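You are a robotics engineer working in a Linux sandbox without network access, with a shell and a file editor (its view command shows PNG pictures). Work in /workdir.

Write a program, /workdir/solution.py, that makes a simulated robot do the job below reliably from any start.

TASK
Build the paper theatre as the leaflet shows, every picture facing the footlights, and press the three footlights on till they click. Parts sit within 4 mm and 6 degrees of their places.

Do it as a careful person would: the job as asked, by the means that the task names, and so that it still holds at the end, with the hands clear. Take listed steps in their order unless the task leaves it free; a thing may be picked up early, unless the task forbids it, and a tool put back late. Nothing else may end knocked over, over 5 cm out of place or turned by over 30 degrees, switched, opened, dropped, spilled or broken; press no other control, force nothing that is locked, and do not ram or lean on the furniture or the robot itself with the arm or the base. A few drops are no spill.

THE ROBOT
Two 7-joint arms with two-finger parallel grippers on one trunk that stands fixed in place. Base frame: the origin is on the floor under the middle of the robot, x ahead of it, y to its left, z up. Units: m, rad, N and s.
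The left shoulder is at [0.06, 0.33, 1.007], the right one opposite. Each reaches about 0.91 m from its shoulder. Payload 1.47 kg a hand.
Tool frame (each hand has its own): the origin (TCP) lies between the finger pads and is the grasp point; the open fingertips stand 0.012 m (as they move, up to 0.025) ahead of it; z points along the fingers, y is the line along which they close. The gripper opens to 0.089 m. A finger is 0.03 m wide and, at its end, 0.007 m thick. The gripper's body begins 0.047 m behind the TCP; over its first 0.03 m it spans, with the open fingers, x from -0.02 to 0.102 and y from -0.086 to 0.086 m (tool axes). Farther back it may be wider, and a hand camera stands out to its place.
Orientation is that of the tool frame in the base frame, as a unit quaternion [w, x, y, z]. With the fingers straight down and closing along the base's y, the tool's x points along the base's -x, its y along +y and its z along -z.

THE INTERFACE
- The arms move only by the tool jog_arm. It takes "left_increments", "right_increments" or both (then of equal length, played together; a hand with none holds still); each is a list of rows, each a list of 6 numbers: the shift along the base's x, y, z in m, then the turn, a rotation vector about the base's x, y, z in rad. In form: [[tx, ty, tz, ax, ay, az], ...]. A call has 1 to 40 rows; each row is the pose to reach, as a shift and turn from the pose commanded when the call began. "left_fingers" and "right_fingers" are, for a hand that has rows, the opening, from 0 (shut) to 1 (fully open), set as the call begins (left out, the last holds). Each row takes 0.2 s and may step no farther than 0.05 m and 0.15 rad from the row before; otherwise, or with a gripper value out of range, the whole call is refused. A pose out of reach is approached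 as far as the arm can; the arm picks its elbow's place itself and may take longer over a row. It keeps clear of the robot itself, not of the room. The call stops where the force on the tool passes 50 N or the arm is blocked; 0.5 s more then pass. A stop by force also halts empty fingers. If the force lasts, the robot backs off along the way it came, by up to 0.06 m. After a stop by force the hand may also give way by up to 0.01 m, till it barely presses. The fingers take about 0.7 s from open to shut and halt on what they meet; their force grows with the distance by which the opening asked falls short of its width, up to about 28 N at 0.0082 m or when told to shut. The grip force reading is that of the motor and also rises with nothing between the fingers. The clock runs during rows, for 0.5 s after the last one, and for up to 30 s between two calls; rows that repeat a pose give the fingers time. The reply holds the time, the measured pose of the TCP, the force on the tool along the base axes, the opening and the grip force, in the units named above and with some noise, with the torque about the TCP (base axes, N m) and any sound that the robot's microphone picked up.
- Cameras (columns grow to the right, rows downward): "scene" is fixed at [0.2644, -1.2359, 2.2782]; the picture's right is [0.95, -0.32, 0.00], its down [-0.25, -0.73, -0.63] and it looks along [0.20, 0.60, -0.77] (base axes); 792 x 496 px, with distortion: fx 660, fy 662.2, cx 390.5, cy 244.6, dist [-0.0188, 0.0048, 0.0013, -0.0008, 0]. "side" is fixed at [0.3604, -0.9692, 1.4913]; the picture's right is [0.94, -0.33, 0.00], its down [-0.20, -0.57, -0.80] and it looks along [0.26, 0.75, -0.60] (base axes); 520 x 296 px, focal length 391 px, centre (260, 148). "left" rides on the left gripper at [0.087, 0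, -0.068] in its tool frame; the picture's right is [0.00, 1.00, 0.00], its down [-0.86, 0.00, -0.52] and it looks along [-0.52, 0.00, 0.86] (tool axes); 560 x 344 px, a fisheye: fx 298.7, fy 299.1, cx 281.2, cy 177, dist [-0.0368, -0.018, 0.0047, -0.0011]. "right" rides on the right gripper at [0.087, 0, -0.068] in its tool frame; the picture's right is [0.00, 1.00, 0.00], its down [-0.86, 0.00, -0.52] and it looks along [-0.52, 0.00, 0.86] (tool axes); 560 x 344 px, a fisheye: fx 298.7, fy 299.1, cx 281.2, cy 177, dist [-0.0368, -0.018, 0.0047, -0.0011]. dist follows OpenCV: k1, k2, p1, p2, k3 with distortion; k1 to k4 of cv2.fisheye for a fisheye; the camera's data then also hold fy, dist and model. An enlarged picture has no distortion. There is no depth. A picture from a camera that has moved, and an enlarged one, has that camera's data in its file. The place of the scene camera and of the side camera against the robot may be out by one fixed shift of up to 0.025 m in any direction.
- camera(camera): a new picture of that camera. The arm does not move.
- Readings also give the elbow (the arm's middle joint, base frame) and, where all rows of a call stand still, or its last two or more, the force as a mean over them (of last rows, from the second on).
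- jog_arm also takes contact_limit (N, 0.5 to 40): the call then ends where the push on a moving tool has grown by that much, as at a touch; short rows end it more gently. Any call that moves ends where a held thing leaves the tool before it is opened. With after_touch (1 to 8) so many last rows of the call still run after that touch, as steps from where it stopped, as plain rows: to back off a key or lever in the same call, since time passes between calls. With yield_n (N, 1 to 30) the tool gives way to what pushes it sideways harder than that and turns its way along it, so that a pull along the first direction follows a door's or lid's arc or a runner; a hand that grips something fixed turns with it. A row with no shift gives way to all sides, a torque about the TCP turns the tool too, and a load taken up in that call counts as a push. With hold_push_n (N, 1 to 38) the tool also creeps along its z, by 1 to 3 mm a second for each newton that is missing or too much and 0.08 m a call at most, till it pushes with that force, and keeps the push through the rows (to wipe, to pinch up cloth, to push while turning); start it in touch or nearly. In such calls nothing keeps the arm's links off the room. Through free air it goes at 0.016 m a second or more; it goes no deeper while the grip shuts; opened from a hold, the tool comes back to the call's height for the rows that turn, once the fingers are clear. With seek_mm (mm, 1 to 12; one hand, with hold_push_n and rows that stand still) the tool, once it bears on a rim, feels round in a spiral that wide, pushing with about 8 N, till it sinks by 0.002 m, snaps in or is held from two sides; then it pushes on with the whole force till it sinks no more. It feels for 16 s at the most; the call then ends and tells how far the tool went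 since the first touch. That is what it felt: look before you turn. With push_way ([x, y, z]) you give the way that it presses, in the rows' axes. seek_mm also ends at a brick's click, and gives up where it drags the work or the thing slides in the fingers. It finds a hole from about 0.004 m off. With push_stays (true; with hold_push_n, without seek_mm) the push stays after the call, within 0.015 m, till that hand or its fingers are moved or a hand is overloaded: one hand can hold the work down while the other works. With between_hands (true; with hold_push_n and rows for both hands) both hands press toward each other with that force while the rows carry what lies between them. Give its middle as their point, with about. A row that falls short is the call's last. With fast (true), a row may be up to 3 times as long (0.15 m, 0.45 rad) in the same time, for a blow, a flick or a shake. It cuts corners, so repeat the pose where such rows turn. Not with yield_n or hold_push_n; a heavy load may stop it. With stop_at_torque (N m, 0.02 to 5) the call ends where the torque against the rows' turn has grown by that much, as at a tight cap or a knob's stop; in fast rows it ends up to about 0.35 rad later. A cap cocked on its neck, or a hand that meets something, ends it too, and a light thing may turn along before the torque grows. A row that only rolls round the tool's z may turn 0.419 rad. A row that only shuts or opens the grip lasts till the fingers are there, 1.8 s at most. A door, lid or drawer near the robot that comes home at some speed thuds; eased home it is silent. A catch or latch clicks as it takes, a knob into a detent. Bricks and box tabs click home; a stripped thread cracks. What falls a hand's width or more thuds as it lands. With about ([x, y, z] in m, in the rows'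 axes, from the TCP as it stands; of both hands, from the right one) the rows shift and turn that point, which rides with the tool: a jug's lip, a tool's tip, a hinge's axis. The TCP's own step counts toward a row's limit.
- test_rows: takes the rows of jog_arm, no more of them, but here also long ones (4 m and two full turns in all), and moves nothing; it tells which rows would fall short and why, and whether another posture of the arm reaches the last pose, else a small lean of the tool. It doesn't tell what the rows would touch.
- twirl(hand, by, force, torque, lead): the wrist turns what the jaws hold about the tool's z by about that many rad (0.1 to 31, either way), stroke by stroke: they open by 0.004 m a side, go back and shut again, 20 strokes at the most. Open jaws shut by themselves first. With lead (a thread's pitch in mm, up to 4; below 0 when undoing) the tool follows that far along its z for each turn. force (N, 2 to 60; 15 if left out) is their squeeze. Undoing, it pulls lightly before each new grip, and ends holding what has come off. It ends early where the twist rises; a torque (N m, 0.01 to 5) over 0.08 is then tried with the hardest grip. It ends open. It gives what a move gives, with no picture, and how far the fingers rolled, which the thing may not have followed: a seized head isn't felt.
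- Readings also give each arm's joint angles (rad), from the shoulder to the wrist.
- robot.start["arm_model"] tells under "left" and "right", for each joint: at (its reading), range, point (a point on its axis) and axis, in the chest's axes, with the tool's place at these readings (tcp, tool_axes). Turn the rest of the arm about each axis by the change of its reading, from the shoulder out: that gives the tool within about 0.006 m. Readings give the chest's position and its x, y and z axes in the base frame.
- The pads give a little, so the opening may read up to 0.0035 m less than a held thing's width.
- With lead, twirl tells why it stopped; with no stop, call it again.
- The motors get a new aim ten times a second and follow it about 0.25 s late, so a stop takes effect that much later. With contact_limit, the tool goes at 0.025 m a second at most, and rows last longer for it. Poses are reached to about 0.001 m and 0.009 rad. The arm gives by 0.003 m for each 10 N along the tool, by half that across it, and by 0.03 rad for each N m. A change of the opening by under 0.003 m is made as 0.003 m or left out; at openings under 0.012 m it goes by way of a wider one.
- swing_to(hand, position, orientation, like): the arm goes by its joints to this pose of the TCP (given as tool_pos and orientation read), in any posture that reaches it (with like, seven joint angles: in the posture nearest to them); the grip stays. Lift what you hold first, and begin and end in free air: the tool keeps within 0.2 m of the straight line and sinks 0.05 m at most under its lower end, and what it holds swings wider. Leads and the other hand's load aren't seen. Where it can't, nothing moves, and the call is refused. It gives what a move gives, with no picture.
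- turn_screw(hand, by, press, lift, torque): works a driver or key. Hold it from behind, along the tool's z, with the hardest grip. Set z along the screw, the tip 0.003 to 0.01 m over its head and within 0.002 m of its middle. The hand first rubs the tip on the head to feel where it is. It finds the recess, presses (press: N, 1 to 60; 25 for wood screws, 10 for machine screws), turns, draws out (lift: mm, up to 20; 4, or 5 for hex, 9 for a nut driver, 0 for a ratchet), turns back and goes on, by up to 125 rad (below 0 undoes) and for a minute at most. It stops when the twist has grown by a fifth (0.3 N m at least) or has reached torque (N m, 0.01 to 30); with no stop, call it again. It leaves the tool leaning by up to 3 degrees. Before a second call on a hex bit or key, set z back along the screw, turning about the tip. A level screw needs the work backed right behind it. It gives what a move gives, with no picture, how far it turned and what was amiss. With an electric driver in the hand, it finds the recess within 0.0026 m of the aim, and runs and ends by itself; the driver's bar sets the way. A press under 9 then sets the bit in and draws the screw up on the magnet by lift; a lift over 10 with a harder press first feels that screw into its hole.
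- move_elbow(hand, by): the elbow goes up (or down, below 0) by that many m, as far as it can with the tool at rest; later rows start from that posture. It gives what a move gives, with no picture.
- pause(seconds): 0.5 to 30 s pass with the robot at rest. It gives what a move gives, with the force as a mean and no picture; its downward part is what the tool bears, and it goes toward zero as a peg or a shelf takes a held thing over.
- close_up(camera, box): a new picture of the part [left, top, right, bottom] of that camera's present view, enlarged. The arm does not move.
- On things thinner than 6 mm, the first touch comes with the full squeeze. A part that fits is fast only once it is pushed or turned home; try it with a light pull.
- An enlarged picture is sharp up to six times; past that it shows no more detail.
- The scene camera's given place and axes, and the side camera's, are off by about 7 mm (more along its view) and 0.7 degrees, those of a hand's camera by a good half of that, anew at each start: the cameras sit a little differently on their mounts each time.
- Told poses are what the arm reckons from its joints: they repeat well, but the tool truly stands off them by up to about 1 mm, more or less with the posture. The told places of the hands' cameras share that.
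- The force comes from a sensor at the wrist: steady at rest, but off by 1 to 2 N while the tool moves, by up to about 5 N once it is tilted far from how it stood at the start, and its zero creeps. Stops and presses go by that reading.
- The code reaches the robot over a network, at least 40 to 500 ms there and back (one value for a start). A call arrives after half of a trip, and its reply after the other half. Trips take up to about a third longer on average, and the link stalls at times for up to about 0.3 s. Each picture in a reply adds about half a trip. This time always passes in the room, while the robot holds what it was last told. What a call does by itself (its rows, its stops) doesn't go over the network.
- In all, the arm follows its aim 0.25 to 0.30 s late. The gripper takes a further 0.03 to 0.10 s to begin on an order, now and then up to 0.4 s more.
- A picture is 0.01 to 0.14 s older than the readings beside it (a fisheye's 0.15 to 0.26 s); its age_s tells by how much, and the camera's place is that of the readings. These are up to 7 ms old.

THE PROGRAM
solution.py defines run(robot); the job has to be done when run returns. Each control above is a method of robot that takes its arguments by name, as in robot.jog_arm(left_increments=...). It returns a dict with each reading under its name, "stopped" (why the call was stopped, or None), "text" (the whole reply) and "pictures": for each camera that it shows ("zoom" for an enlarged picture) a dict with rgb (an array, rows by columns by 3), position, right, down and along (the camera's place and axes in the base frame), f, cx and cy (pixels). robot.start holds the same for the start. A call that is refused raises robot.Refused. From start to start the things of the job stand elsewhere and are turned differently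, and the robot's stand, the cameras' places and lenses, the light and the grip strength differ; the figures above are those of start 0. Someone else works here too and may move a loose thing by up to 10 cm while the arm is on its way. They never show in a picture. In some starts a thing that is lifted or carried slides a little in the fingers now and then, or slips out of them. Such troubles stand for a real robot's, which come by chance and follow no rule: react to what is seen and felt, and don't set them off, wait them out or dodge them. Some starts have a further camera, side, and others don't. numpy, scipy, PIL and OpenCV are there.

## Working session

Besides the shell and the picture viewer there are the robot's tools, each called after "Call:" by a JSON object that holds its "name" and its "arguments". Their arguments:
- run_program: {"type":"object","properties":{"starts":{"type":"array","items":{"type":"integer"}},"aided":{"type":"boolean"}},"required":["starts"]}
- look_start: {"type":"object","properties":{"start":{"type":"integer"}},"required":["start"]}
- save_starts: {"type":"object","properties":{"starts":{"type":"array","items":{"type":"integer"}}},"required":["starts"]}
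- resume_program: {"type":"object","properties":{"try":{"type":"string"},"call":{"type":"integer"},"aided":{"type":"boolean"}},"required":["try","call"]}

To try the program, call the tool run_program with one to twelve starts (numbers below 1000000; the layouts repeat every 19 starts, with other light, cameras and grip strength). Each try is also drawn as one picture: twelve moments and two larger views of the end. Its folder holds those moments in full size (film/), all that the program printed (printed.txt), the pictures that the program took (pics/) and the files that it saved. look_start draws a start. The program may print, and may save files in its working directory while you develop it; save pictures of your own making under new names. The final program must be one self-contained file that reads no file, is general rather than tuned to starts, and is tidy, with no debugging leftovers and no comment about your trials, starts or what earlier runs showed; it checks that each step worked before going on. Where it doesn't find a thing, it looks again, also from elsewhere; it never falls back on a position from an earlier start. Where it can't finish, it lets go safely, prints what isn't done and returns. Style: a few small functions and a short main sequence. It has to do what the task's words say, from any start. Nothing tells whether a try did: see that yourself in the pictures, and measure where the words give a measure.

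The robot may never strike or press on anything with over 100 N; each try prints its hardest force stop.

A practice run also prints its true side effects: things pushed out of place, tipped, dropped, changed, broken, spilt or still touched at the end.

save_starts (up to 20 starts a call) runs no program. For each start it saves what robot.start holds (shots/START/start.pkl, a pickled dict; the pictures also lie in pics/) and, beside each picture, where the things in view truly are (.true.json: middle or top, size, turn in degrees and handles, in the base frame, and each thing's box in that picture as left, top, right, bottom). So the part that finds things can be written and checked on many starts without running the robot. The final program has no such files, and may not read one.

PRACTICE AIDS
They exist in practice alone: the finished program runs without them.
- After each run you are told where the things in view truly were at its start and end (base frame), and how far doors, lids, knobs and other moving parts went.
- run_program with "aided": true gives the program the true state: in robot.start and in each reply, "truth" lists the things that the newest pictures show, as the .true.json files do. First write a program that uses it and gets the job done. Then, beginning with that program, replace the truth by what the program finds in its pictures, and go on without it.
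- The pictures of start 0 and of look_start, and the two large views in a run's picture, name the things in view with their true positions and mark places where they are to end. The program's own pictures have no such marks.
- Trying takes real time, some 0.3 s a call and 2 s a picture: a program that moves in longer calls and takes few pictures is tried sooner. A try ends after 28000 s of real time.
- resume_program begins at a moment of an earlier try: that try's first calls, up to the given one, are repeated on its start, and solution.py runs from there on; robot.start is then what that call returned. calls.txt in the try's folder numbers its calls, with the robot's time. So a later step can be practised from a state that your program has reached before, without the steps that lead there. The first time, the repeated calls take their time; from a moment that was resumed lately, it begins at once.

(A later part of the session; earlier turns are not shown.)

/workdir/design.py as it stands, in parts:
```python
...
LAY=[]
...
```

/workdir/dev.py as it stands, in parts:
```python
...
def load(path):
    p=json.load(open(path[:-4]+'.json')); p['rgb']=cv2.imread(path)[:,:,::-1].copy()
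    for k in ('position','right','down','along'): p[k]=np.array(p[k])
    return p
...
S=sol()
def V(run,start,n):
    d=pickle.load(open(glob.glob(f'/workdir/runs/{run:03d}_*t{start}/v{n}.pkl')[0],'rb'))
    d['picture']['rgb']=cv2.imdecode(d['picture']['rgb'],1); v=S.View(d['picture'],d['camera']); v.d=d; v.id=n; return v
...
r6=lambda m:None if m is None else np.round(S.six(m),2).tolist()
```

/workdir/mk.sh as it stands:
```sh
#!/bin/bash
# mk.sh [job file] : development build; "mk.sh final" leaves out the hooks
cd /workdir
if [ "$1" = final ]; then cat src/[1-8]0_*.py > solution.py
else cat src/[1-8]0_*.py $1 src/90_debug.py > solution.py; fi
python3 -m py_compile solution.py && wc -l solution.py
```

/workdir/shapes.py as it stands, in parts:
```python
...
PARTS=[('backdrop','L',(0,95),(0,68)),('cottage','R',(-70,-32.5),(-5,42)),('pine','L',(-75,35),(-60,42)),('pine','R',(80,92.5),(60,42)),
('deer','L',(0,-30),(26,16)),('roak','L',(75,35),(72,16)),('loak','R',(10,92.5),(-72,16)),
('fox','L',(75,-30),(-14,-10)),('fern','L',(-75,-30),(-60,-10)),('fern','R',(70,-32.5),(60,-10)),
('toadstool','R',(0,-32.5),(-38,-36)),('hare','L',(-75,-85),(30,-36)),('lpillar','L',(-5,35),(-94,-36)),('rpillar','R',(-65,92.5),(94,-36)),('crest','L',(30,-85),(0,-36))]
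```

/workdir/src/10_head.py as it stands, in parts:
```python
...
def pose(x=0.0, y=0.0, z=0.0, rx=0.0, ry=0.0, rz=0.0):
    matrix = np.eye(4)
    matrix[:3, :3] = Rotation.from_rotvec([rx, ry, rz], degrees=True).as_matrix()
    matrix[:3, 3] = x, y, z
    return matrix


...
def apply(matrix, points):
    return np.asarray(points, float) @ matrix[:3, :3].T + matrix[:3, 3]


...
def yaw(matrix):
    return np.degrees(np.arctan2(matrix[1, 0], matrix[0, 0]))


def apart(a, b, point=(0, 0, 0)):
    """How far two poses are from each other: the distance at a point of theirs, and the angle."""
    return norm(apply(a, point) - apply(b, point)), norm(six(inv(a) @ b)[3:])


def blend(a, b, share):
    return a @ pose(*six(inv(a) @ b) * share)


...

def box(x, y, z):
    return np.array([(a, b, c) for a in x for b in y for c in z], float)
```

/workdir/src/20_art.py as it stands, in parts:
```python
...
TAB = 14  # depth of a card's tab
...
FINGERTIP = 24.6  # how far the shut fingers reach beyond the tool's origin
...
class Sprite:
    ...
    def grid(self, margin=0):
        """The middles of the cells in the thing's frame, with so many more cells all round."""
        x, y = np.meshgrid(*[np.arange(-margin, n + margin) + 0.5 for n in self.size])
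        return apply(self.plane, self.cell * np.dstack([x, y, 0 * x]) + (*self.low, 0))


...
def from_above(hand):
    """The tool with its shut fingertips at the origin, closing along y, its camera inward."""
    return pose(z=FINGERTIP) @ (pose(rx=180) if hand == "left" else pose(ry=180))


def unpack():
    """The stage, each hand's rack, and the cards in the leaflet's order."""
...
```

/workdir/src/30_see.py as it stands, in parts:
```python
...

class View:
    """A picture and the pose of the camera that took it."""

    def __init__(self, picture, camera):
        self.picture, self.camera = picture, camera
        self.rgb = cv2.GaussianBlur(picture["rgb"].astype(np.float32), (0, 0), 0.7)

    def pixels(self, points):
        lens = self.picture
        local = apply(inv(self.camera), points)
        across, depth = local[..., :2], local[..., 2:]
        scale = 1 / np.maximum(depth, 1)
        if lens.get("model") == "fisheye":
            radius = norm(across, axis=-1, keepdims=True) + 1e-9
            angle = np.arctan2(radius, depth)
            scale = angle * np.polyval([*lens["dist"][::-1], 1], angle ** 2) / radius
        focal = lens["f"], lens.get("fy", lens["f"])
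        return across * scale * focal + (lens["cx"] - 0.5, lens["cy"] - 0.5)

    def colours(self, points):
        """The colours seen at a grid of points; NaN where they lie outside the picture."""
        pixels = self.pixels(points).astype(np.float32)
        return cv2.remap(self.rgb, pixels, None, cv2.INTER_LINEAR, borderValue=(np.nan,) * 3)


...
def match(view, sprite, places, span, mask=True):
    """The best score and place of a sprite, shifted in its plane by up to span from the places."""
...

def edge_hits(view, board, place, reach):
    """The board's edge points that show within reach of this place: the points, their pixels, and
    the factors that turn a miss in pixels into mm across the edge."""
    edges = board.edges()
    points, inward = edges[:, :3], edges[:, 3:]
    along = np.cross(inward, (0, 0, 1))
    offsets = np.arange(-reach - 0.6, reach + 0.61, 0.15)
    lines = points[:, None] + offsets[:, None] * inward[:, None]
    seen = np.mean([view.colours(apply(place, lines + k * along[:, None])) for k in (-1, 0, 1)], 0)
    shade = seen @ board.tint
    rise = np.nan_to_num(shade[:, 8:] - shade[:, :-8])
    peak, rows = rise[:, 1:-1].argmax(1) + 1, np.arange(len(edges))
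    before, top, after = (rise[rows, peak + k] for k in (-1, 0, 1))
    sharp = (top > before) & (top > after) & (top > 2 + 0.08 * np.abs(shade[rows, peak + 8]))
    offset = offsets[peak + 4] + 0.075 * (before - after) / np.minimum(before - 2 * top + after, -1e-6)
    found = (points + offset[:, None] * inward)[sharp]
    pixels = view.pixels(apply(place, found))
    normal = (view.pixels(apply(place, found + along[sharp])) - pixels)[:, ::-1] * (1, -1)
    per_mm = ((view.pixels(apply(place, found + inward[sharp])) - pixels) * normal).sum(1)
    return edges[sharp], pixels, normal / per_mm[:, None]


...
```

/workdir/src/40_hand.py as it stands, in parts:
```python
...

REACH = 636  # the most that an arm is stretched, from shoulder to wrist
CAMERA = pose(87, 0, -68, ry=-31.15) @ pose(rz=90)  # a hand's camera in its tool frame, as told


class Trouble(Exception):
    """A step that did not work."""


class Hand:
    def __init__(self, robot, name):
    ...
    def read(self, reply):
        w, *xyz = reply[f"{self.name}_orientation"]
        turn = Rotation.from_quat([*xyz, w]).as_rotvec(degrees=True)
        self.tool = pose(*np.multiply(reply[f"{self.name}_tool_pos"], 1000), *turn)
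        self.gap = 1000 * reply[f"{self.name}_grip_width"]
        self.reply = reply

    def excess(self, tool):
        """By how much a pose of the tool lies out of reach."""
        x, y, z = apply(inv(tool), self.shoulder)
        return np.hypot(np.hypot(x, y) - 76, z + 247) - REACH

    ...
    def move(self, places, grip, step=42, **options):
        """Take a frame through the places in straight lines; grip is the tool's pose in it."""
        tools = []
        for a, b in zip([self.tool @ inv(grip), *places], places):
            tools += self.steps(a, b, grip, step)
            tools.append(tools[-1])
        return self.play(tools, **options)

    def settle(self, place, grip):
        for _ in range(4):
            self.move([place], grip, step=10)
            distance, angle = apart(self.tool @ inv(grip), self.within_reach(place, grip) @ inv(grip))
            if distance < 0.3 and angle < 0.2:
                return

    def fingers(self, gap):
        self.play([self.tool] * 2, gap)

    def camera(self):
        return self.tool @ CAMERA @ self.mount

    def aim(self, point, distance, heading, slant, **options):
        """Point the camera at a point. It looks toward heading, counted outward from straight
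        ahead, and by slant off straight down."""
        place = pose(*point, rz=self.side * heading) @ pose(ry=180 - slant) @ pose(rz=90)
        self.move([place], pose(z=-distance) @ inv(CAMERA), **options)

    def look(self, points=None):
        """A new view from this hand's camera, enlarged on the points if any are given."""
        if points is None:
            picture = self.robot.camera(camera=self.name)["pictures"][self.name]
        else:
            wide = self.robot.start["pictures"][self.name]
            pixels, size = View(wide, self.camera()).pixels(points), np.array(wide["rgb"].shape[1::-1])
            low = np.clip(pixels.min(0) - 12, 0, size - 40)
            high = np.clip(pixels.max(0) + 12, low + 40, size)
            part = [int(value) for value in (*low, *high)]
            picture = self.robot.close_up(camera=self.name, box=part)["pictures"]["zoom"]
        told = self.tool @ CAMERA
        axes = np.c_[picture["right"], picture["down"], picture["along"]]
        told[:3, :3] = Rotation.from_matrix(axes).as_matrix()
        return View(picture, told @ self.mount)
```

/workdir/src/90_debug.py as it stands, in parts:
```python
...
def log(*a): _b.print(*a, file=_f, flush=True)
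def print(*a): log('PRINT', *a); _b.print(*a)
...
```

```bash
cd /workdir && python3 - <<'E'
s=open('src/30_see.py').read()
s=s[:s.index('def edge_hits')]+'''def edge_hits(view, edges, tint, place, reach):
    """The edge points that show within reach of this place: the points, their pixels, and the
    factors that turn a miss in pixels into mm across the edge."""
    points, inward = edges[:, :3], edges[:, 3:]
    along = np.cross(inward, (0, 0, 1))
    offsets = np.arange(-reach - 0.6, reach + 0.61, 0.15)
    lines = points[:, None] + offsets[:, None] * inward[:, None]
    seen = np.mean([view.colours(apply(place, lines + k * along[:, None])) for k in (-1, 0, 1)], 0)
    shade = seen @ tint
    rise = np.nan_to_num(shade[:, 8:] - shade[:, :-8])
    peak, rows = rise[:, 1:-1].argmax(1) + 1, np.arange(len(edges))
    before, top, after = (rise[rows, peak + k] for k in (-1, 0, 1))
    sharp = (top > before) & (top > after) & (top > 2 + 0.08 * np.abs(shade[rows, peak + 8]))
    offset = offsets[peak + 4] + 0.075 * (before - after) / np.minimum(before - 2 * top + after, -1e-6)
    found = (points + offset[:, None] * inward)[sharp]
    pixels = view.pixels(apply(place, found))
    normal = (view.pixels(apply(place, found + along[sharp])) - pixels)[:, ::-1] * (1, -1)
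    per_mm = ((view.pixels(apply(place, found + inward[sharp])) - pixels) * normal).sum(1)
    return edges[sharp], pixels, normal / per_mm[:, None]


def misses(view, place, hits):
    edges, pixels, factors = hits
    return ((view.pixels(apply(place, edges[:, :3])) - pixels) * factors).sum(1)


def fit(view, board, place, free=(0, 1, 5)):
    """The board's place refined on its edges, or None if they are not near there. free names those
    of the six numbers of a pose that may change."""
    basis = np.eye(6)[list(free)]
    for reach in (8, 4, 2, 1):
        hits = edge_hits(view, board.edges(), board.tint, place, reach)
        if len(hits[0]) < 25:
            return None
        step = least_squares(lambda x: misses(view, place @ pose(*x @ basis), hits),
                             np.zeros(len(free)), loss="cauchy", f_scale=reach / 6)
        place = place @ pose(*step.x @ basis)
    edges = hits[0][np.abs(step.fun) < 0.5]
    outline = edges[edges[:, 2] == 0]
    enough = np.abs(outline[:, 3:5]).sum(0) >= board.size[::-1] / 20
    return place if enough.all() else None


def solve_mount(sightings, stage):
    """A camera's pose on its mount and the stage's place, from pairs of a view and the place that
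    the stage seemed to have in it. The open fingers, seen in each view, steady the result."""
    guess = pose(*sightings[0][1][:3, 3], rz=yaw(sightings[0][1]))
    marks = [(view, edge_hits(view, stage.edges(), stage.tint, place, 1), None)
             for view, place in sightings]

    def all_misses(x):
        back, place = inv(pose(*x[:6])), guess @ pose(*x[6:9], rz=x[9])
        return np.concatenate([
            misses(view, view.camera @ back @ inv(view.camera) @ place, hits) if fixed is None
            else 2 * misses(view, view.camera @ back @ fixed, hits) for view, hits, fixed in marks])

    x = least_squares(all_misses, np.zeros(10)).x
    fixed = inv(CAMERA) @ FINGER_SIDE
    for view, _ in sightings:
        place = view.camera @ inv(pose(*x[:6])) @ fixed
        marks.append((view, edge_hits(view, FINGER_EDGES, (-1, -1, -1), place, 2), fixed))
    x = least_squares(all_misses, x, loss="soft_l1", f_scale=0.4).x
    return pose(*x[:6]), guess @ pose(*x[6:9], rz=x[9])


'''
s=s.replace('''class View:''','''CAMERA = pose(87, 0, -68, ry=-31.15) @ pose(rz=90)  # a hand's camera in its tool frame, as told
FINGER_SIDE = pose(x=15, ry=90)  # the plane of the fingers' sides that face the camera
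FINGER_EDGES = np.array(  # their outer edges and ends in that plane, when they are wide open
    [row for s in (-1, 1) for k in np.linspace(0, 1, 6)
     for row in ((-8 * k, 51.9 * s, 0, 0, -s, 0), (-9.9, (47.5 + 2.5 * k) * s, 0, 1, 0, 0))])


class View:''')
open('src/30_see.py','w').write(s)
s=open('src/40_hand.py').read()
s=s.replace('''CAMERA = pose(87, 0, -68, ry=-31.15) @ pose(rz=90)  # a hand's camera in its tool frame, as told
''','')
open('src/40_hand.py','w').write(s)
E
cat > /tmp/a.py <<'E'
from dev import *
from design import LAY,PARTS
from scipy.optimize import least_squares
stage,racks,cards=S.unpack()
for st,(x,y,a) in ((0,(693,-146,90)),(7,(660,-4,-173)),(4,(710,-186,-85))):
    T=S.pose(x,y,770,rz=a)
    for w,ns in ((1,range(3,7)),(2,range(7,11))):
        obs=[]
        for n in ns:
            v=V(9,st,n)
            sc,p=S.match(v,stage.sprite,[T@S.pose(z=z,rz=t) for z in range(-24,25,8) for t in (-3,0,3)],40)
            obs.append((v,S.fit(v,stage,p,range(6))))
        m,p=S.solve_mount(obs,stage); print(st,w,r6(m),r6(S.inv(T)@p))
        v=V(9,st,w); P=v.camera@S.inv(m)@S.inv(S.CAMERA)@S.FINGER_SIDE; h=S.edge_hits(v,S.FINGER_EDGES,(-1,-1,-1),P,2); e=S.misses(v,P,h)
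        print('    ',[np.round(e[(np.sign(h[0][:,1])==s)&(h[0][:,3]==k)].mean(),2) for k in (0,1) for s in (-1,1)])
class R: start=pickle.load(open('shots/0/start.pkl','rb'))
H={n:S.Hand(R,n) for n in ('left','right')}
for l in LAY:
    o=[]
    for h in H:
        for d in range(0,80,2):
            e=[(H[h].excess(S.pose(-d)@l[h[0].upper()]@S.pose(*p[2],16,rx=1.2)@c.grip),c.name) for c,p in zip(cards,PARTS) if c.hand==h]
            if max(e)[0]<=0: break
        o+=[d,max(e)[1]]
    print(o,end=' ')
E
time python3 -c "exec(open('/tmp/a.py').read())"
```

```text
0 1 [-2.58, 0.64, -2.39, 0.38, 0.1, 0.02] [-0.64, 0.24, -1.28, 0.0, 0.0, 0.21]
     [np.float64(-0.07), np.float64(-0.19), np.float64(0.21), np.float64(0.22)]
0 2 [-0.73, -0.41, 8.01, 0.34, -0.12, 0.03] [-1.16, -0.19, 1.53, 0.0, 0.0, -0.36]
     [np.float64(-0.06), np.float64(0.05), np.float64(-0.04), np.float64(-0.97)]
7 1 [-1.47, -0.65, 7.72, 0.07, 0.32, -0.23] [0.61, -0.17, 0.23, 0.0, 0.0, -0.17]
     [np.float64(0.16), np.float64(0.36), np.float64(0.02), np.float64(0.33)]
7 2 [-0.29, 3.46, 3.55, 0.09, -0.01, 0.34] [0.63, -0.09, 0.86, 0.0, 0.0, -0.27]
     [np.float64(0.48), np.float64(-0.23), np.float64(0.15), np.float64(0.01)]
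4 1 [2.16, -4.28, -1.99, -0.25, 0.0, 0.13] [-0.74, -0.59, 1.34, 0.0, 0.0, 0.21]
     [np.float64(0.05), np.float64(0.04), np.float64(0.01), np.float64(0.11)]
4 2 [-0.63, -4.18, -8.8, 0.5, -0.1, 0.25] [-0.01, -0.84, 0.57, 0.0, 0.0, 0.29]
     [np.float64(0.03), np.float64(-0.15), np.float64(0.0), np.float64(-0.12)]
[10, 'backdrop', 36, 'right fern'] [0, 'backdrop', 18, 'left oak'] [0, 'backdrop', 0, 'left oak'] [0, 'backdrop', 18, 'left oak'] [2, 'backdrop', 40, 'right fern'] [0, 'backdrop', 10, 'right pillar'] [10, 'backdrop', 30, 'right pillar'] [16, 'backdrop', 12, 'right pillar'] [0, 'backdrop', 0, 'right pillar'] [16, 'backdrop', 6, 'left oak'] [0, 'backdrop', 0, 'left oak'] [0, 'backdrop', 0, 'right pillar'] [0, 'backdrop', 12, 'right pillar'] [0, 'backdrop', 0, 'right fern'] [0, 'backdrop', 0, 'right pillar'] [6, 'backdrop', 10, 'right pillar'] [0, 'backdrop', 0, 'right pillar'] [0, 'backdrop', 0, 'right pillar'] [0, 'backdrop', 14, 'left oak'] 
real	0m8.390s
user	0m9.377s
sys	0m0.302s
```

```bash
cd /workdir && sed -i 's/^REACH = 636/REACH = 640/' src/40_hand.py && sed -i 's/import least_squares/import least_squares, linear_sum_assignment/; /^from dataclasses/,+1d' src/10_head.py && python3 - <<'E'
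s=open('src/10_head.py').read()
s=s.replace('''def box(''','''def at_height(matrix, z):
    return pose(z=z - matrix[2, 3]) @ matrix


def box(''')
open('src/10_head.py','w').write(s)
s=open('src/40_hand.py').read()
s=s.replace('''    def camera(self):
        return self.tool @ CAMERA @ self.mount

''','''    def park(self):
        """Swing to a place before the shoulder, the elbow up and the wrist free to turn outward."""
        tool = pose(380, self.shoulder[1], 1070, rz=50 * self.side) @ pose(ry=180)
        x, y, z, w = Rotation.from_matrix(tool[:3, :3]).as_quat()
        self.read(self.robot.swing_to(hand=self.name, position=(tool[:3, 3] / 1000).tolist(),
                                      orientation=[w, x, y, z], like=[0, -0.6, 0, 2.3, 0, 1.4, -2.3]))

''')
s=s.replace('''            pixels, size = View(wide, self.camera()).pixels(points), np.array(wide["rgb"].shape[1::-1])
''','''            pixels = View(wide, self.tool @ CAMERA @ self.mount).pixels(points)
            size = np.array(wide["rgb"].shape[1::-1])
''')
open('src/40_hand.py','w').write(s)
E
cat > src/50_job.py <<'E'
# ----------------------------------------------------------------------------------------- the job

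TABLE_MIDDLE = np.array([650.0, -100.0, 770.0])  # where the search for the stage begins
LOOKOUTS = [(25, 30), (90, 10), (50, 45), (140, 20)]  # heading and slant of the views of a search
CLEAR = 160  # height over the stage at which things pass over all that stands


class Job:
    def __init__(self, robot):
        self.hands = {name: Hand(robot, name) for name in ("right", "left")}
        self.stage, self.racks, self.cards = unpack()

    def other(self, hand):
        return self.hands["left" if hand.name == "right" else "right"]

    def high(self, place, extra=0):
        return at_height(place, self.stage.place[2, 3] + CLEAR + extra)

    # finding things

    def guesses(self, hand, board, near, turns):
        """Rough places of a board, each seen from elsewhere."""
        for heading, slant in LOOKOUTS:
            hand.aim(near, 420, heading, slant, gap=89)
            yield match(hand.look(), board.sprite, [pose(*near, rz=turn) for turn in turns], 220)[1]

    def calibrate(self, hand):
        """Find the stage, and by it the true pose of the hand's camera."""
        stage = self.stage
        near = TABLE_MIDDLE if stage.place is None else stage.place[:3, 3]
        for guess in self.guesses(hand, stage, near, range(0, 360, 6)):
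            sightings = []
            for heading, slant in ((15, 35), (90, 25), (160, 10), (90, -15)):
                hand.aim(guess[:3, 3], 330, heading, slant)
                hand.fingers(89)
                view = hand.look(apply(guess, stage.corners * 1.1))
                places = [guess @ pose(z=z, rz=turn) for z in range(-24, 25, 8) for turn in (-3, 0, 3)]
                score, place = match(view, stage.sprite, places, 60)
                place = fit(view, stage, place, range(6)) if score > 0.6 else None
                if place is None or sightings and apart(place, sightings[0][1])[0] > 25:
                    break
                sightings.append((view, place))
            else:
                hand.mount, stage.place = solve_mount(sightings, stage)
                return
        raise Trouble("the stage was not found")

    def find(self, hand, board, near):
        turns = range(0, 360, 6) if board is self.stage else range(-132, -47, 6)
        for guess in self.guesses(hand, board, near, turns):
            hand.aim(guess[:3, 3], 350, 90, 0)
            view = hand.look(apply(guess, board.corners * 1.2))
            _, place = match(view, board.sprite, [guess @ pose(rz=turn) for turn in range(-8, 9, 2)], 50)
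            place = fit(view, board, place)
            if place is not None:
                board.place = place
                return
        raise Trouble(f"the {board.name} was not found")

    def still_there(self, hand, board):
        """Refine a board's place from where the hand is. If it has been moved, seek it anew."""
        place = fit(hand.look(apply(board.place, board.edges()[:, :3])), board, board.place)
        if place is None:
            self.find(hand, board, board.place[:3, 3])
            return False
        board.place = place
        return True

    def sort_cards(self, hand):
        """See which card stands in which slot of the hand's rack."""
        rack = self.racks[hand.name]
        cards = [card for card in self.cards if card.hand == hand.name]
        hand.aim(apply(rack.place, (0, 0, 30)), 350, 45, 42, gap=89)
        view = hand.look(apply(rack.place, box((-110, 110), (-95, 95), (0, 130))))
        scores = [[match(view, card.sprite, [rack.place @ pose(*slot)], 4, card.sprite.grid()[..., 2] > 4)[0]
                   for slot in rack.slots] for card in cards]
        for i, j in zip(*linear_sum_assignment(scores, maximize=True)):
            cards[i].source = rack.slots[j]
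            rack.filled[rack.slots[j]] = cards[i]
            log(cards[i].name, rack.slots[j], round(scores[i][j], 2), np.round(sorted(scores[i])[-2:], 2))

    # making room

    def drag(self, hand, spot, shift):
        """Press the shut fingers on a spot of a board and draw it along."""
        grip = from_above(hand.name)
        hand.move([self.high(spot), spot @ pose(z=8)], grip, gap=0)
        hand.move([spot @ pose(z=-6)], grip, contact_limit=4)
        touch = hand.tool @ inv(grip)
        hand.move([touch] * 3 + [pose(*shift) @ touch], grip, step=8, hold_push_n=14)
        hand.move([self.high(hand.tool @ inv(grip))], grip)

    def lane(self):
        """The y of the two racks' inner edges, left and right."""
        return [apply(self.racks[name].place, (125 * side, -50, 0))[1]
                for name, side in (("left", 1), ("right", -1))]

    def draw_racks(self):
        """Draw each rack near enough for its hand, and aside if the stage has no room to turn."""
        left, right = self.lane()
        aside = max(0, norm(self.stage.size) + 10 - (left - right)) / 2
        if abs(yaw(self.stage.place) + 90) < 25:
            aside = 0
        for name, hand in self.hands.items():
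            rack = self.racks[name]
            tools = [rack.place @ pose(*slot, TAB + 2, rx=1) @ card.grip for slot, card in rack.filled.items()]
            nearer = np.clip(1.2 * max(map(hand.excess, tools)) + 3, 0, 42)
            if nearer > 3 or aside > 1:
                self.drag(hand, rack.place @ pose(27, -58), (-nearer, aside * hand.side, 0))
                self.find(hand, rack, rack.place[:3, 3])
                hand.park()

    def swivel(self, hand, goal):
        """Take the stage by two of its pins and slide it toward the goal, by 75 degrees at most."""
        start = self.stage.place
        turn = np.clip(yaw(inv(start) @ goal), -75, 75)
        end = pose(*goal[:3, 3], rz=yaw(start) + turn)
        grips = [pose(-27.5, -68, 21.8, rz=roll) @ from_above(hand.name) for roll in (90, -90)]
        grip = max(grips, key=lambda grip: (blend(start, end, 0.5) @ grip)[:2, 0].sum())
        hand.move([self.high(start), start @ pose(z=10)], grip, gap=70)
        hand.settle(start, grip)
        hand.fingers(0)
        if abs(hand.gap - 58) < 4:
            hand.move([end], grip, step=8)
        hand.fingers(70)
        hand.move([self.high(hand.tool @ inv(grip))], grip)
        hand.aim(end[:3, 3], 330, 90, 0, gap=89)
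        self.stage.place = end
        self.still_there(hand, self.stage)

    def face_stage(self):
        """Bring the stage between the racks' front halves, its footlight side to the robot."""
        hand, stage = self.hands["right"], self.stage
        goal = pose(self.front, np.mean(self.lane()), stage.place[2, 3], rz=-90)
        for _ in range(7):
            distance, angle = apart(stage.place, goal)
            if distance < 12 and angle < 3:
                return
            if hand.excess(stage.place @ pose(-27.5, -68) @ from_above(hand.name)) > -40:
                spot = pose(*stage.place[:3, 3] - (45, 0, 0), rz=-90)
                self.drag(hand, spot, (goal - stage.place)[:3, 3])
                self.find(hand, stage, goal[:3, 3])
            else:
                self.swivel(hand, goal)
        raise Trouble("the stage could not be turned to face the robot")

    def set_up(self):
        for hand in self.hands.values():
            hand.park()
        for name, hand in self.hands.items():
            self.calibrate(hand)
            self.find(hand, self.racks[name], self.stage.place[:3, 3] + (0, 280 * hand.side, -10))
            self.sort_cards(hand)
            hand.park()
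        self.front = min(rack.place[0, 3] for rack in self.racks.values()) - 80
        self.draw_racks()
        self.face_stage()
        self.hands["right"].park()

    # cards

    def watch(self, hand):
        """Put the hand's camera before the stage, out of the other arm's way."""
        x, y, z = self.stage.place[:3, 3]
        hand.aim((x + 70, y + 0.35 * (hand.shoulder[1] - y), z), 412, 5, 58, gap=0)

    def seen_from_front(self, watcher, sprite, place, span, turn, mask):
        """The score and place of a card near this place, measured against the stage."""
        corners = np.vstack([apply(self.stage.place, self.stage.corners),
                             apply(place, sprite.grid()[mask & sprite.mask][::50])])
        view = watcher.look(corners)
        seen = fit(view, self.stage, self.stage.place)
        if seen is not None:
            view.camera = self.stage.place @ inv(seen) @ view.camera
        for step, span in ((turn / 4, span), (turn / 20, 2)):
            score, place = match(view, sprite, [place @ pose(ry=step * k) for k in range(-4, 5)], span, mask)
        return score, place

    def pick(self, card):
        hand, rack = self.hands[card.hand], self.racks[card.hand]
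        tip = apply(card.grip, (0, 0, FINGERTIP))[2]
        for _ in range(3):
            hand.move([self.high(rack.place @ pose(*card.source), -tip)], card.grip, gap=60)
            if self.still_there(hand, rack):
                break
        source = rack.place @ pose(*card.source, -7, rx=0.8) @ pose(z=7)
        hand.fingers(20 if card.height > 100 else 14)
        hand.move([source @ pose(z=card.height - tip + 16)], card.grip)
        hand.move([source], card.grip, contact_limit=6)
        hand.settle(source, card.grip)
        hand.fingers(0)
        grip = inv(source) @ hand.tool
        hand.move([source @ pose(z=TAB + 4)], grip, step=6)
        hand.move([self.high(source, TAB)], card.grip)

    def put(self, card):
        hand = self.hands[card.hand]
        watcher = self.other(hand)
        seat = pose(*card.slot, -2, rx=card.pitch) @ pose(z=2)
        stop = 11 if card.pitch > 5 else 0
        hover = pose(0, -6, TAB + 14)
        grip = card.grip
        hand.move([self.high(self.stage.place @ seat @ hover, TAB)], grip)
        self.watch(watcher)
        for _ in range(3):
            hand.move([self.stage.place @ seat @ hover], grip)
            hand.settle(self.stage.place @ seat @ hover, grip)
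            self.still_there(hand, self.stage)
            local = apply(inv(grip), card.sprite.grid())
            mask = (np.abs(local[..., 0]) > 24) | (local[..., 2] > FINGERTIP + 8)
            mask &= card.sprite.grid()[..., 2] < 75
            score, seen = self.seen_from_front(watcher, card.sprite, hand.tool @ inv(grip), 12, 12, mask)
            log('HELD', card.name, round(score, 2), r6(grip @ inv(hand.tool) @ seen))
            slot = self.stage.place @ seat
            hand.settle(slot @ pose(z=TAB + 3), grip)
            hand.move([slot @ pose(z=stop - (0 if stop else 1.5))], grip, step=4, contact_limit=7)
            log('IN', card.name, r6(inv(slot) @ hand.tool @ inv(grip)))
            if (inv(slot) @ hand.tool @ inv(grip))[2, 3] < stop + 2:
                break
        hand.fingers(9)
        place = hand.tool @ inv(grip)
        if stop:
            tip = self.stage.place @ pose(*card.slot) @ pose(8, 3, 61, rx=15)
            hand.move([tip], from_above(hand.name), step=3)
            hand.move([tip @ pose(z=30)], from_above(hand.name))
            place = hand.tool @ inv(grip)
        tip = apply(grip, (0, 0, FINGERTIP))[2]
        hand.move([place @ pose(z=card.height - tip + 14)], grip, step=12)
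        hand.move([self.high(place @ pose(y=-6), -tip)], grip)
        upright = self.stage.place @ pose(*card.slot)
        score, seen = self.seen_from_front(watcher, card.sprite, upright, 16, 8, card.sprite.grid()[..., 2] > 2)
        log('SEATED', card.name, round(score, 2), r6(inv(upright) @ seen))
        self.stage.filled[card.slot] = card


def run(robot):
    job = Job(robot)
    job.set_up()
    for card in job.cards[:-1]:
        log('=====', card.name)
        job.pick(card)
        job.put(card)
    for hand in job.hands.values():
        hand.park()
E
./mk.sh
```

```text
750 solution.py
```

Call:
{"name": "run_program", "arguments": {"starts": [0,7,11], "aided": true}}

```text
start 0: the program ran to its end; ended at 367 s after 145 calls; force stops 0; side effects: none; picture: runs/010_start0/film.png
truly, at the start (base frame, m): theatre stage middle [0.693, -0.146, 0.758], turned 90.0 degrees; night sky backdrop middle [0.779, 0.136, 0.814], turned -90.0 degrees; pine cut-out middle [0.72, 0.21, 0.81], turned -90.0 degrees; pine cut-out middle [0.783, -0.497, 0.81], turned -80.0 degrees; cottage cut-out middle [0.635, -0.37, 0.782], turned -80.0 degrees; left oak cut-out middle [0.774, -0.43, 0.809], turned -80.0 degrees; right oak cut-out middle [0.72, 0.063, 0.809], turned -90.0 degrees; deer cut-out middle [0.656, 0.135, 0.785], turned -90.0 degrees; fern cut-out middle [0.655, 0.21, 0.77], turned -90.0 degrees; fern cut-out middle [0.658, -0.508, 0.77], turned -80.0 degrees; fox cut-out middle [0.656, 0.06, 0.774], turned -90.0 degrees; toadstool cut-out middle [0.647, -0.439, 0.769], turned -80.0 degrees; hare cut-out middle [0.6, 0.209, 0.773], turned -90.0 degrees; left curtain pillar middle [0.719, 0.133, 0.819], turned -90.0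 degrees; right curtain pillar middle [0.76, -0.346, 0.819], turned -80.0 degrees; star crest middle [0.601, 0.104, 0.768], turned -90.0 degrees
truly, at the end (base frame, m): theatre stage middle [0.618, -0.154, 0.758], turned 89.0 degrees; night sky backdrop middle [0.779, 0.136, 0.814], turned -90.0 degrees; pine cut-out middle [0.72, 0.21, 0.81], turned -90.0 degrees; pine cut-out middle [0.783, -0.497, 0.81], turned -80.0 degrees; cottage cut-out middle [0.635, -0.37, 0.782], turned -80.0 degrees; left oak cut-out middle [0.774, -0.43, 0.809], turned -80.0 degrees; right oak cut-out middle [0.72, 0.063, 0.809], turned -90.0 degrees; deer cut-out middle [0.656, 0.135, 0.785], turned -90.0 degrees; fern cut-out middle [0.655, 0.21, 0.77], turned -90.0 degrees; fern cut-out middle [0.658, -0.508, 0.77], turned -80.0 degrees; fox cut-out middle [0.656, 0.06, 0.774], turned -90.0 degrees; toadstool cut-out middle [0.647, -0.439, 0.769], turned -80.0 degrees; hare cut-out middle [0.6, 0.209, 0.773], turned -90.0 degrees; left curtain pillar middle [0.719, 0.133, 0.819], turned -90.0 degrees; right curtain pillar middle [0.76, -0.346, 0.819], turned -80.0 degrees; star crest middle [0.601, 0.104, 0.768], turned -90.0 degrees
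Traceback (most recent call last):
  File "solution.py", line 748, in run
    try: _run(_Spy(robot))
         ~~~~^^^^^^^^^^^^^
  File "solution.py", line 695, in run
    job.set_up()
    ~~~~~~~~~~^^
  File "solution.py", line 614, in set_up
    self.face_stage()
    ~~~~~~~~~~~~~~~^^
  File "solution.py", line 602, in face_stage
    raise Trouble("the stage could not be turned to face the robot")
<run_path>.Trouble: the stage could not be turned to face the robot

start 7: the program ran to its end; ended at 292 s after 118 calls; force stops 0; side effects: none; picture: runs/010_start7/film.png
truly, at the start (base frame, m): theatre stage middle [0.66, -0.004, 0.758], turned -173.0 degrees; night sky backdrop middle [0.787, 0.241, 0.814], turned -88.0 degrees; pine cut-out middle [0.726, 0.314, 0.81], turned -88.0 degrees; pine cut-out middle [0.771, -0.37, 0.81], turned -88.0 degrees; cottage cut-out middle [0.641, -0.224, 0.782], turned -88.0 degrees; left oak cut-out middle [0.77, -0.302, 0.809], turned -88.0 degrees; right oak cut-out middle [0.73, 0.166, 0.809], turned -88.0 degrees; deer cut-out middle [0.664, 0.237, 0.785], turned -88.0 degrees; fern cut-out middle [0.661, 0.311, 0.77], turned -88.0 degrees; fern cut-out middle [0.645, -0.364, 0.77], turned -88.0 degrees; fox cut-out middle [0.667, 0.161, 0.774], turned -88.0 degrees; toadstool cut-out middle [0.643, -0.294, 0.769], turned -88.0 degrees; hare cut-out middle [0.606, 0.309, 0.773], turned -88.0 degrees; left curtain pillar middle [0.727, 0.236, 0.819], turned -88.0 degrees; right curtain pillar middle [0.768, -0.218, 0.819], turned -88.0 degrees; star crest middle [0.61, 0.204, 0.768], turned -88.0 degrees
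truly, at the end (base frame, m): theatre stage middle [0.627, -0.015, 0.758], turned -173.0 degrees; night sky backdrop middle [0.783, 0.241, 0.814], turned -88.0 degrees; pine cut-out middle [0.725, 0.314, 0.81], turned -88.0 degrees; pine cut-out middle [0.771, -0.37, 0.81], turned -88.0 degrees; cottage cut-out middle [0.641, -0.224, 0.782], turned -88.0 degrees; left oak cut-out middle [0.77, -0.302, 0.809], turned -88.0 degrees; right oak cut-out middle [0.726, 0.166, 0.809], turned -88.0 degrees; deer cut-out middle [0.663, 0.237, 0.785], turned -88.0 degrees; fern cut-out middle [0.66, 0.312, 0.77], turned -88.0 degrees; fern cut-out middle [0.645, -0.364, 0.77], turned -88.0 degrees; fox cut-out middle [0.665, 0.162, 0.774], turned -88.0 degrees; toadstool cut-out middle [0.643, -0.294, 0.769], turned -88.0 degrees; hare cut-out middle [0.605, 0.31, 0.773], turned -88.0 degrees; left curtain pillar middle [0.723, 0.236, 0.819], turned -88.0 degrees; right curtain pillar middle [0.768, -0.218, 0.819], turned -88.0 degrees; star crest middle [0.608, 0.205, 0.768], turned -88.0 degrees
Traceback (most recent call last):
  File "solution.py", line 748, in run
    try: _run(_Spy(robot))
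         ~~~~^^^^^^^^^^^^^
  File "solution.py", line 695, in run
    job.set_up()
    ~~~~~~~~~~^^
  File "solution.py", line 614, in set_up
    self.face_stage()
    ~~~~~~~~~~~~~~~^^
  File "solution.py", line 602, in face_stage
    raise Trouble("the stage could not be turned to face the robot")
<run_path>.Trouble: the stage could not be turned to face the robot

start 11: the program ran to its end; ended at 282 s after 135 calls; force stops 0; side effects: none; picture: runs/010_start11/film.png
truly, at the start (base frame, m): theatre stage middle [0.619, -0.046, 0.758], turned -94.0 degrees; night sky backdrop middle [0.726, 0.226, 0.814], turned -94.0 degrees; pine cut-out middle [0.673, 0.305, 0.81], turned -94.0 degrees; pine cut-out middle [0.725, -0.399, 0.81], turned -92.0 degrees; cottage cut-out middle [0.606, -0.244, 0.782], turned -92.0 degrees; left oak cut-out middle [0.729, -0.331, 0.809], turned -92.0 degrees; right oak cut-out middle [0.661, 0.158, 0.809], turned -94.0 degrees; deer cut-out middle [0.603, 0.235, 0.785], turned -94.0 degrees; fern cut-out middle [0.608, 0.309, 0.77], turned -94.0 degrees; fern cut-out middle [0.6, -0.384, 0.77], turned -92.0 degrees; fox cut-out middle [0.598, 0.16, 0.774], turned -94.0 degrees; toadstool cut-out middle [0.603, -0.314, 0.769], turned -92.0 degrees; hare cut-out middle [0.554, 0.313, 0.773], turned -94.0 degrees; left curtain pillar middle [0.666, 0.228, 0.819], turned -94.0 degrees; right curtain pillar middle [0.733, -0.246, 0.819], turned -92.0 degrees; star crest middle [0.546, 0.209, 0.768], turned -94.0 degrees
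truly, at the end (base frame, m): theatre stage middle [0.619, -0.046, 0.758], turned -94.0 degrees; night sky backdrop middle [0.726, 0.226, 0.814], turned -94.0 degrees; pine cut-out middle [0.673, 0.305, 0.81], turned -94.0 degrees; pine cut-out middle [0.725, -0.399, 0.81], turned -92.0 degrees; cottage cut-out middle [0.606, -0.244, 0.782], turned -92.0 degrees; left oak cut-out middle [0.729, -0.331, 0.809], turned -92.0 degrees; right oak cut-out middle [0.661, 0.158, 0.809], turned -94.0 degrees; deer cut-out middle [0.603, 0.235, 0.785], turned -94.0 degrees; fern cut-out middle [0.608, 0.309, 0.77], turned -94.0 degrees; fern cut-out middle [0.6, -0.384, 0.77], turned -92.0 degrees; fox cut-out middle [0.598, 0.16, 0.774], turned -94.0 degrees; toadstool cut-out middle [0.603, -0.314, 0.769], turned -92.0 degrees; hare cut-out middle [0.554, 0.313, 0.773], turned -94.0 degrees; left curtain pillar middle [0.666, 0.228, 0.819], turned -94.0 degrees; right curtain pillar middle [0.733, -0.246, 0.819], turned -92.0 degrees; star crest middle [0.546, 0.209, 0.768], turned -94.0 degrees
Traceback (most recent call last):
  File "solution.py", line 748, in run
    try: _run(_Spy(robot))
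         ~~~~^^^^^^^^^^^^^
  File "solution.py", line 695, in run
    job.set_up()
    ~~~~~~~~~~^^
  File "solution.py", line 614, in set_up
    self.face_stage()
    ~~~~~~~~~~~~~~~^^
  File "solution.py", line 602, in face_stage
    raise Trouble("the stage could not be turned to face the robot")
<run_path>.Trouble: the stage could not be turned to face the robot
```

```bash
cd /workdir; grep -E "drag|swivel|TEXT|^[a-z]" runs/010_start0/log.txt | grep -v "view\|aim" | cut -c1-260 | head -44; grep -E "swivel|TEXT" runs/010_start11/log.txt | cut -c1-230 | head -8; tail -1 runs/010_start0/log.txt
```

```text
cottage (-70, -32.5) 0.86 [0.15 0.86]
right pine (80, 92.5) 0.81 [0.12 0.81]
left oak (10, 92.5) 0.79 [0.3  0.79]
right fern (70, -32.5) 0.57 [0.26 0.57]
toadstool (0, -32.5) 0.51 [0.31 0.51]
right pillar (-65, 92.5) 0.86 [0.14 0.86]
backdrop (0, 95) 0.42 [0.16 0.42]
left pine (-75, 35) 0.24 [0.15 0.24]
deer (30, -85) 0.28 [0.21 0.28]
right oak (75, 35) 0.69 [0.21 0.69]
fox (-75, -30) 0.02 [0.13 0.19]
left fern (75, -30) 0.33 [0.3  0.33]
hare (0, -30) 0.23 [0.23 0.25]
left pillar (-5, 35) 0.66 [0.26 0.66]
crest (-75, -85) 0.2 [0.2 0.2]
  #45 t115.3 r drag/draw_racks/set_up n14 at [623.5, -470.7, 792.6] e [0.3, 0.6, -0.1, 0.2, 0.0, 0.1] F [-0.3, 0.1, 0.1] gap 0.0 19.0 q [-0.1, 0.6, -0.1, 1.8, 0.1, 0.8, -2.0]  
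  #46 t117.1 r drag/draw_racks/set_up n2 at [623.6, -471.9, 783.7] e [0.4, -0.6, 5.0, 0.2, 0.0, 0.1] F [-0.3, -0.2, 0.6] gap 0.0 19.2 q [-0.2, 0.6, -0.1, 1.8, 0.1, 0.8, -2.0] stopped in row 2 (right hand): the force on the tool changed by as much as was asked;
     TEXT stopped in row 2 (right hand): the force on the tool changed by as much as was asked; the commanded pose now lies on the row's line, as far along as the tool got
  #47 t120.3 r drag/draw_racks/set_up n11 at [601.4, -471.6, 783.7] e [8.2, 0.3, 0.0, -0.1, -1.4, -0.1] F [6.7, 0.3, 11.6] gap 0.0 19.1 q [-0.2, 0.5, -0.1, 1.9, 0.1, 0.7, -2.1]  
     TEXT 
  #48 t123.1 r drag/draw_racks/set_up n9 at [592.8, -472.0, 942.9] e [-8.6, -0.4, -11.2, 0.1, 1.3, 0.1] F [-0.2, -0.1, 0.2] gap 0.0 19.4 q [-0.2, 0.3, -0.1, 1.7, 0.0, 1.1, -2.0]  
     TEXT 
  #54 t140.7 r drag/face_stage/set_up n22 at [647.5, -146.3, 802.4] e [-0.1, 0.4, 0.3, 0.2, 0.1, -0.1] F [0.0, 0.0, 0.3] gap 0.0 22.5 q [0.2, 0.7, 0.1, 1.6, -0.1, 0.9, -1.2]  
  #55 t142.3 r drag/face_stage/set_up n2 at [647.9, -146.0, 794.5] e [0.3, 0.7, 6.4, 0.2, 0.1, -0.1] F [-0.4, -0.2, 1.0] gap 0.0 23.1 q [0.2, 0.7, 0.1, 1.6, -0.1, 0.9, -1.2] stopped in row 2 (right hand): the force on the tool changed by as much as was asked; 
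     TEXT stopped in row 2 (right hand): the force on the tool changed by as much as was asked; the commanded pose now lies on the row's line, as far along as the tool got
  #56 t147.9 r drag/face_stage/set_up n23 at [559.4, -152.8, 794.4] e [8.2, 2.2, -0.1, -0.0, -1.5, -0.1] F [7.4, 1.7, 13.1] gap 0.0 22.3 q [0.2, 0.4, 0.2, 2.0, -0.1, 0.7, -1.2]  
     TEXT 
  #57 t149.9 r drag/face_stage/set_up n5 at [551.1, -155.3, 942.9] e [-8.3, -2.5, -11.2, 0.0, 1.5, 0.1] F [0.0, -0.3, 0.2] gap 0.0 23.3 q [0.2, 0.2, 0.2, 1.9, -0.0, 1.1, -1.2]  
     TEXT 
  #62 t167.3 r swivel/face_stage/set_up n22 at [686.7, -184.0, 825.7] e [0.4, -0.1, -0.2, 0.0, -0.0, 0.0] F [-0.2, -0.1, 0.1] gap 70.0 0.0 q [0.4, 0.7, -0.2, 1.4, 0.1, 1.0, 0.2]  
  #63 t168.7 r settle/swivel/face_stage/set_up n2 at [685.9, -183.7, 816.4] e [-0.4, 0.2, 0.5, -0.0, -0.1, 0.0] F [-0.3, -0.1, 0.3] gap 70.0 0.1 q [0.4, 0.8, -0.2, 1.4, 0.2, 1.0, 0.2]  
  #64 t170.1 r settle/swivel/face_stage/set_up n2 at [685.8, -183.7, 815.3] e [-0.5, 0.2, -0.6, -0.0, -0.1, 0.0] F [-0.1, -0.1, 0.3] gap 70.0 0.1 q [0.4, 0.8, -0.2, 1.4, 0.2, 1.0, 0.2]  
  #65 t171.5 r settle/swivel/face_stage/set_up n2 at [687.5, -184.2, 816.7] e [1.2, -0.3, 0.8, -0.0, -0.1, 0.0] F [-0.2, -0.1, 0.2] gap 70.0 0.1 q [0.4, 0.8, -0.2, 1.4, 0.2, 1.0, 0.2]  
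  #66 t172.9 r settle/swivel/face_stage/set_up n2 at [686.2, -183.7, 815.5] e [-0.1, 0.2, -0.4, -0.0, -0.1, 0.0] F [-0.1, -0.1, 0.2] gap 70.0 0.1 q [0.4, 0.8, -0.2, 1.4, 0.2, 1.0, 0.2]  
  #67 t174.8 r fingers/swivel/face_stage/set_up n2 at [685.7, -183.5, 815.4] e [-0.5, 0.2, -0.1, 0.1, 0.3, -0.1] F [-0.1, -0.3, 0.4] gap 0.0 21.6 q [0.4, 0.8, -0.2, 1.4, 0.2, 1.0, 0.2]  
  #68 t176.8 r fingers/swivel/face_stage/set_up n2 at [685.7, -183.5, 815.3] e [0.0, 0.0, -0.1, 0.0, -0.0, -0.0] F [-0.1, -0.2, 0.5] gap 70.0 0.0 q [0.4, 0.8, -0.2, 1.4, 0.2, 1.0, 0.2]  
  #69 t179.0 r swivel/face_stage/set_up n5 at [685.7, -184.1, 975.5] e [0.0, -0.6, -0.1, 0.0, -0.0, -0.0] F [-0.1, -0.2, 0.3] gap 70.0 0.1 q [0.3, 0.6, -0.2, 1.1, 0.1, 1.4, 0.2]  
   match v22 guesses/find/still_there/swivel/face_stage/set_up 0.83 [616.92, -155.69, 769.55, 0.0, 0.0, 90.0] off [-21.0, 0.0, 0.0, -0.0, -0.0, -90.0]
   match v23 find/still_there/swivel/face_stage/set_up 0.89 [619.92, -155.8, 769.55, 0.0, 0.0, 88.0] off [-0.1, -3.0, 0.0, 0.0, 0.0, -2.0]
  #76 t201.4 r swivel/face_stage/set_up n22 at [685.5, -183.9, 825.3] e [-0.8, 0.4, -0.6, 0.3, 0.1, -0.1] F [-0.2, -0.4, 0.2] gap 70.0 0.0 q [0.4, 0.7, -0.2, 1.4, 0.2, 1.0, 0.2]  
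  #77 t202.8 r settle/swivel/face_stage/set_up n2 at [687.5, -183.8, 817.0] e [1.2, 0.5, 1.1, -0.2, 0.1, 0.0] F [-0.2, -0.4, 0.0] gap 70.0 0.1 q [0.4, 0.8, -0.2, 1.4, 0.2, 1.0, 0.2]  
  #78 t204.3 r settle/swivel/face_stage/set_up n2 at [685.6, -184.5, 815.9] e [-0.7, -0.2, -0.0, 0.1, -0.5, 0.0] F [0.0, -0.3, 0.1] gap 70.0 0.0 q [0.4, 0.8, -0.2, 1.4, 0.2, 1.0, 0.2]  
  #79 t205.7 r settle/swivel/face_stage/set_up n2 at [685.9, -184.5, 816.0] e [-0.4, -0.2, 0.1, -0.2, 0.1, 0.0] F [-0.1, 0.0, 0.4] gap 70.0 0.0 q [0.4, 0.8, -0.2, 1.4, 0.2, 1.0, 0.2]  
  #80 t207.1 r settle/swivel/face_stage/set_up n2 at [687.0, -184.5, 815.0] e [0.7, -0.2, -0.9, 0.1, -0.0, 0.0] F [-0.1, 0.0, 0.4] gap 70.0 0.1 q [0.4, 0.8, -0.2, 1.4, 0.2, 1.0, 0.2]  
  #45 t95.7 r swivel/face_stage/set_up n38 at [552.5, -14.1, 826.5] e [0.1, 0.5, 0.4, 0.1, -0.5, 0.1] F [0.1, -0.3, 0.2] gap 70.0 0.0 q [0.2, 0.6, 0.5, 1.7, -0.3, 0.9, 0.8]  
  #46 t96.9 r settle/swivel/face_stage/set_up n3 at [552.1, -14.8, 815.9] e [-0.3, -0.2, -0.2, -0.0, -0.0, 0.0] F [0.1, -0.2, 0.2] gap 70.0 0.3 q [0.2, 0.6, 0.5, 1.7, -0.3, 0.9, 0.8]  
  #47 t97.9 r settle/swivel/face_stage/set_up n2 at [552.1, -14.7, 816.1] e [-0.3, -0.1, -0.0, -0.0, -0.0, 0.0] F [0.1, -0.1, 0.2] gap 70.0 0.0 q [0.2, 0.6, 0.5, 1.7, -0.3, 0.9, 0.8]  
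  #48 t99.5 r fingers/swivel/face_stage/set_up n2 at [553.1, -14.5, 816.0] e [1.0, 0.2, -0.1, 0.0, -0.0, -0.0] F [0.1, -0.4, 0.2] gap 0.0 21.2 q [0.2, 0.6, 0.5, 1.7, -0.3, 0.9, 0.8]  
  #49 t101.1 r fingers/swivel/face_stage/set_up n2 at [553.1, -14.5, 816.0] e [0.0, 0.0, 0.0, 0.0, -0.0, -0.0] F [0.0, -0.1, 0.1] gap 70.0 0.0 q [0.2, 0.6, 0.5, 1.7, -0.3, 0.9, 0.8]  
  #50 t102.7 r swivel/face_stage/set_up n5 at [552.5, -13.7, 976.7] e [-0.6, 0.8, 0.6, 0.1, 0.1, 0.0] F [0.2, -0.2, 0.0] gap 70.0 0.1 q [0.1, 0.4, 0.6, 1.5, -0.2, 1.3, 0.8]  
  #51 t106.8 r aim/swivel/face_stage/set_up n17 at [545.4, -78.0, 996.9] e [-0.0, -1.0, 0.4, -0.1, -0.2, -0.1] F [0.1, -0.4, -0.1] gap 88.7 0.1 q [-0.4, 0.2, 0.8, 1.9, 0.5, 1.0, -1.5]  
  #52 view 17 r still_there/swivel/face_stage/set_up (560, 560)
real 370 cpu 29
```

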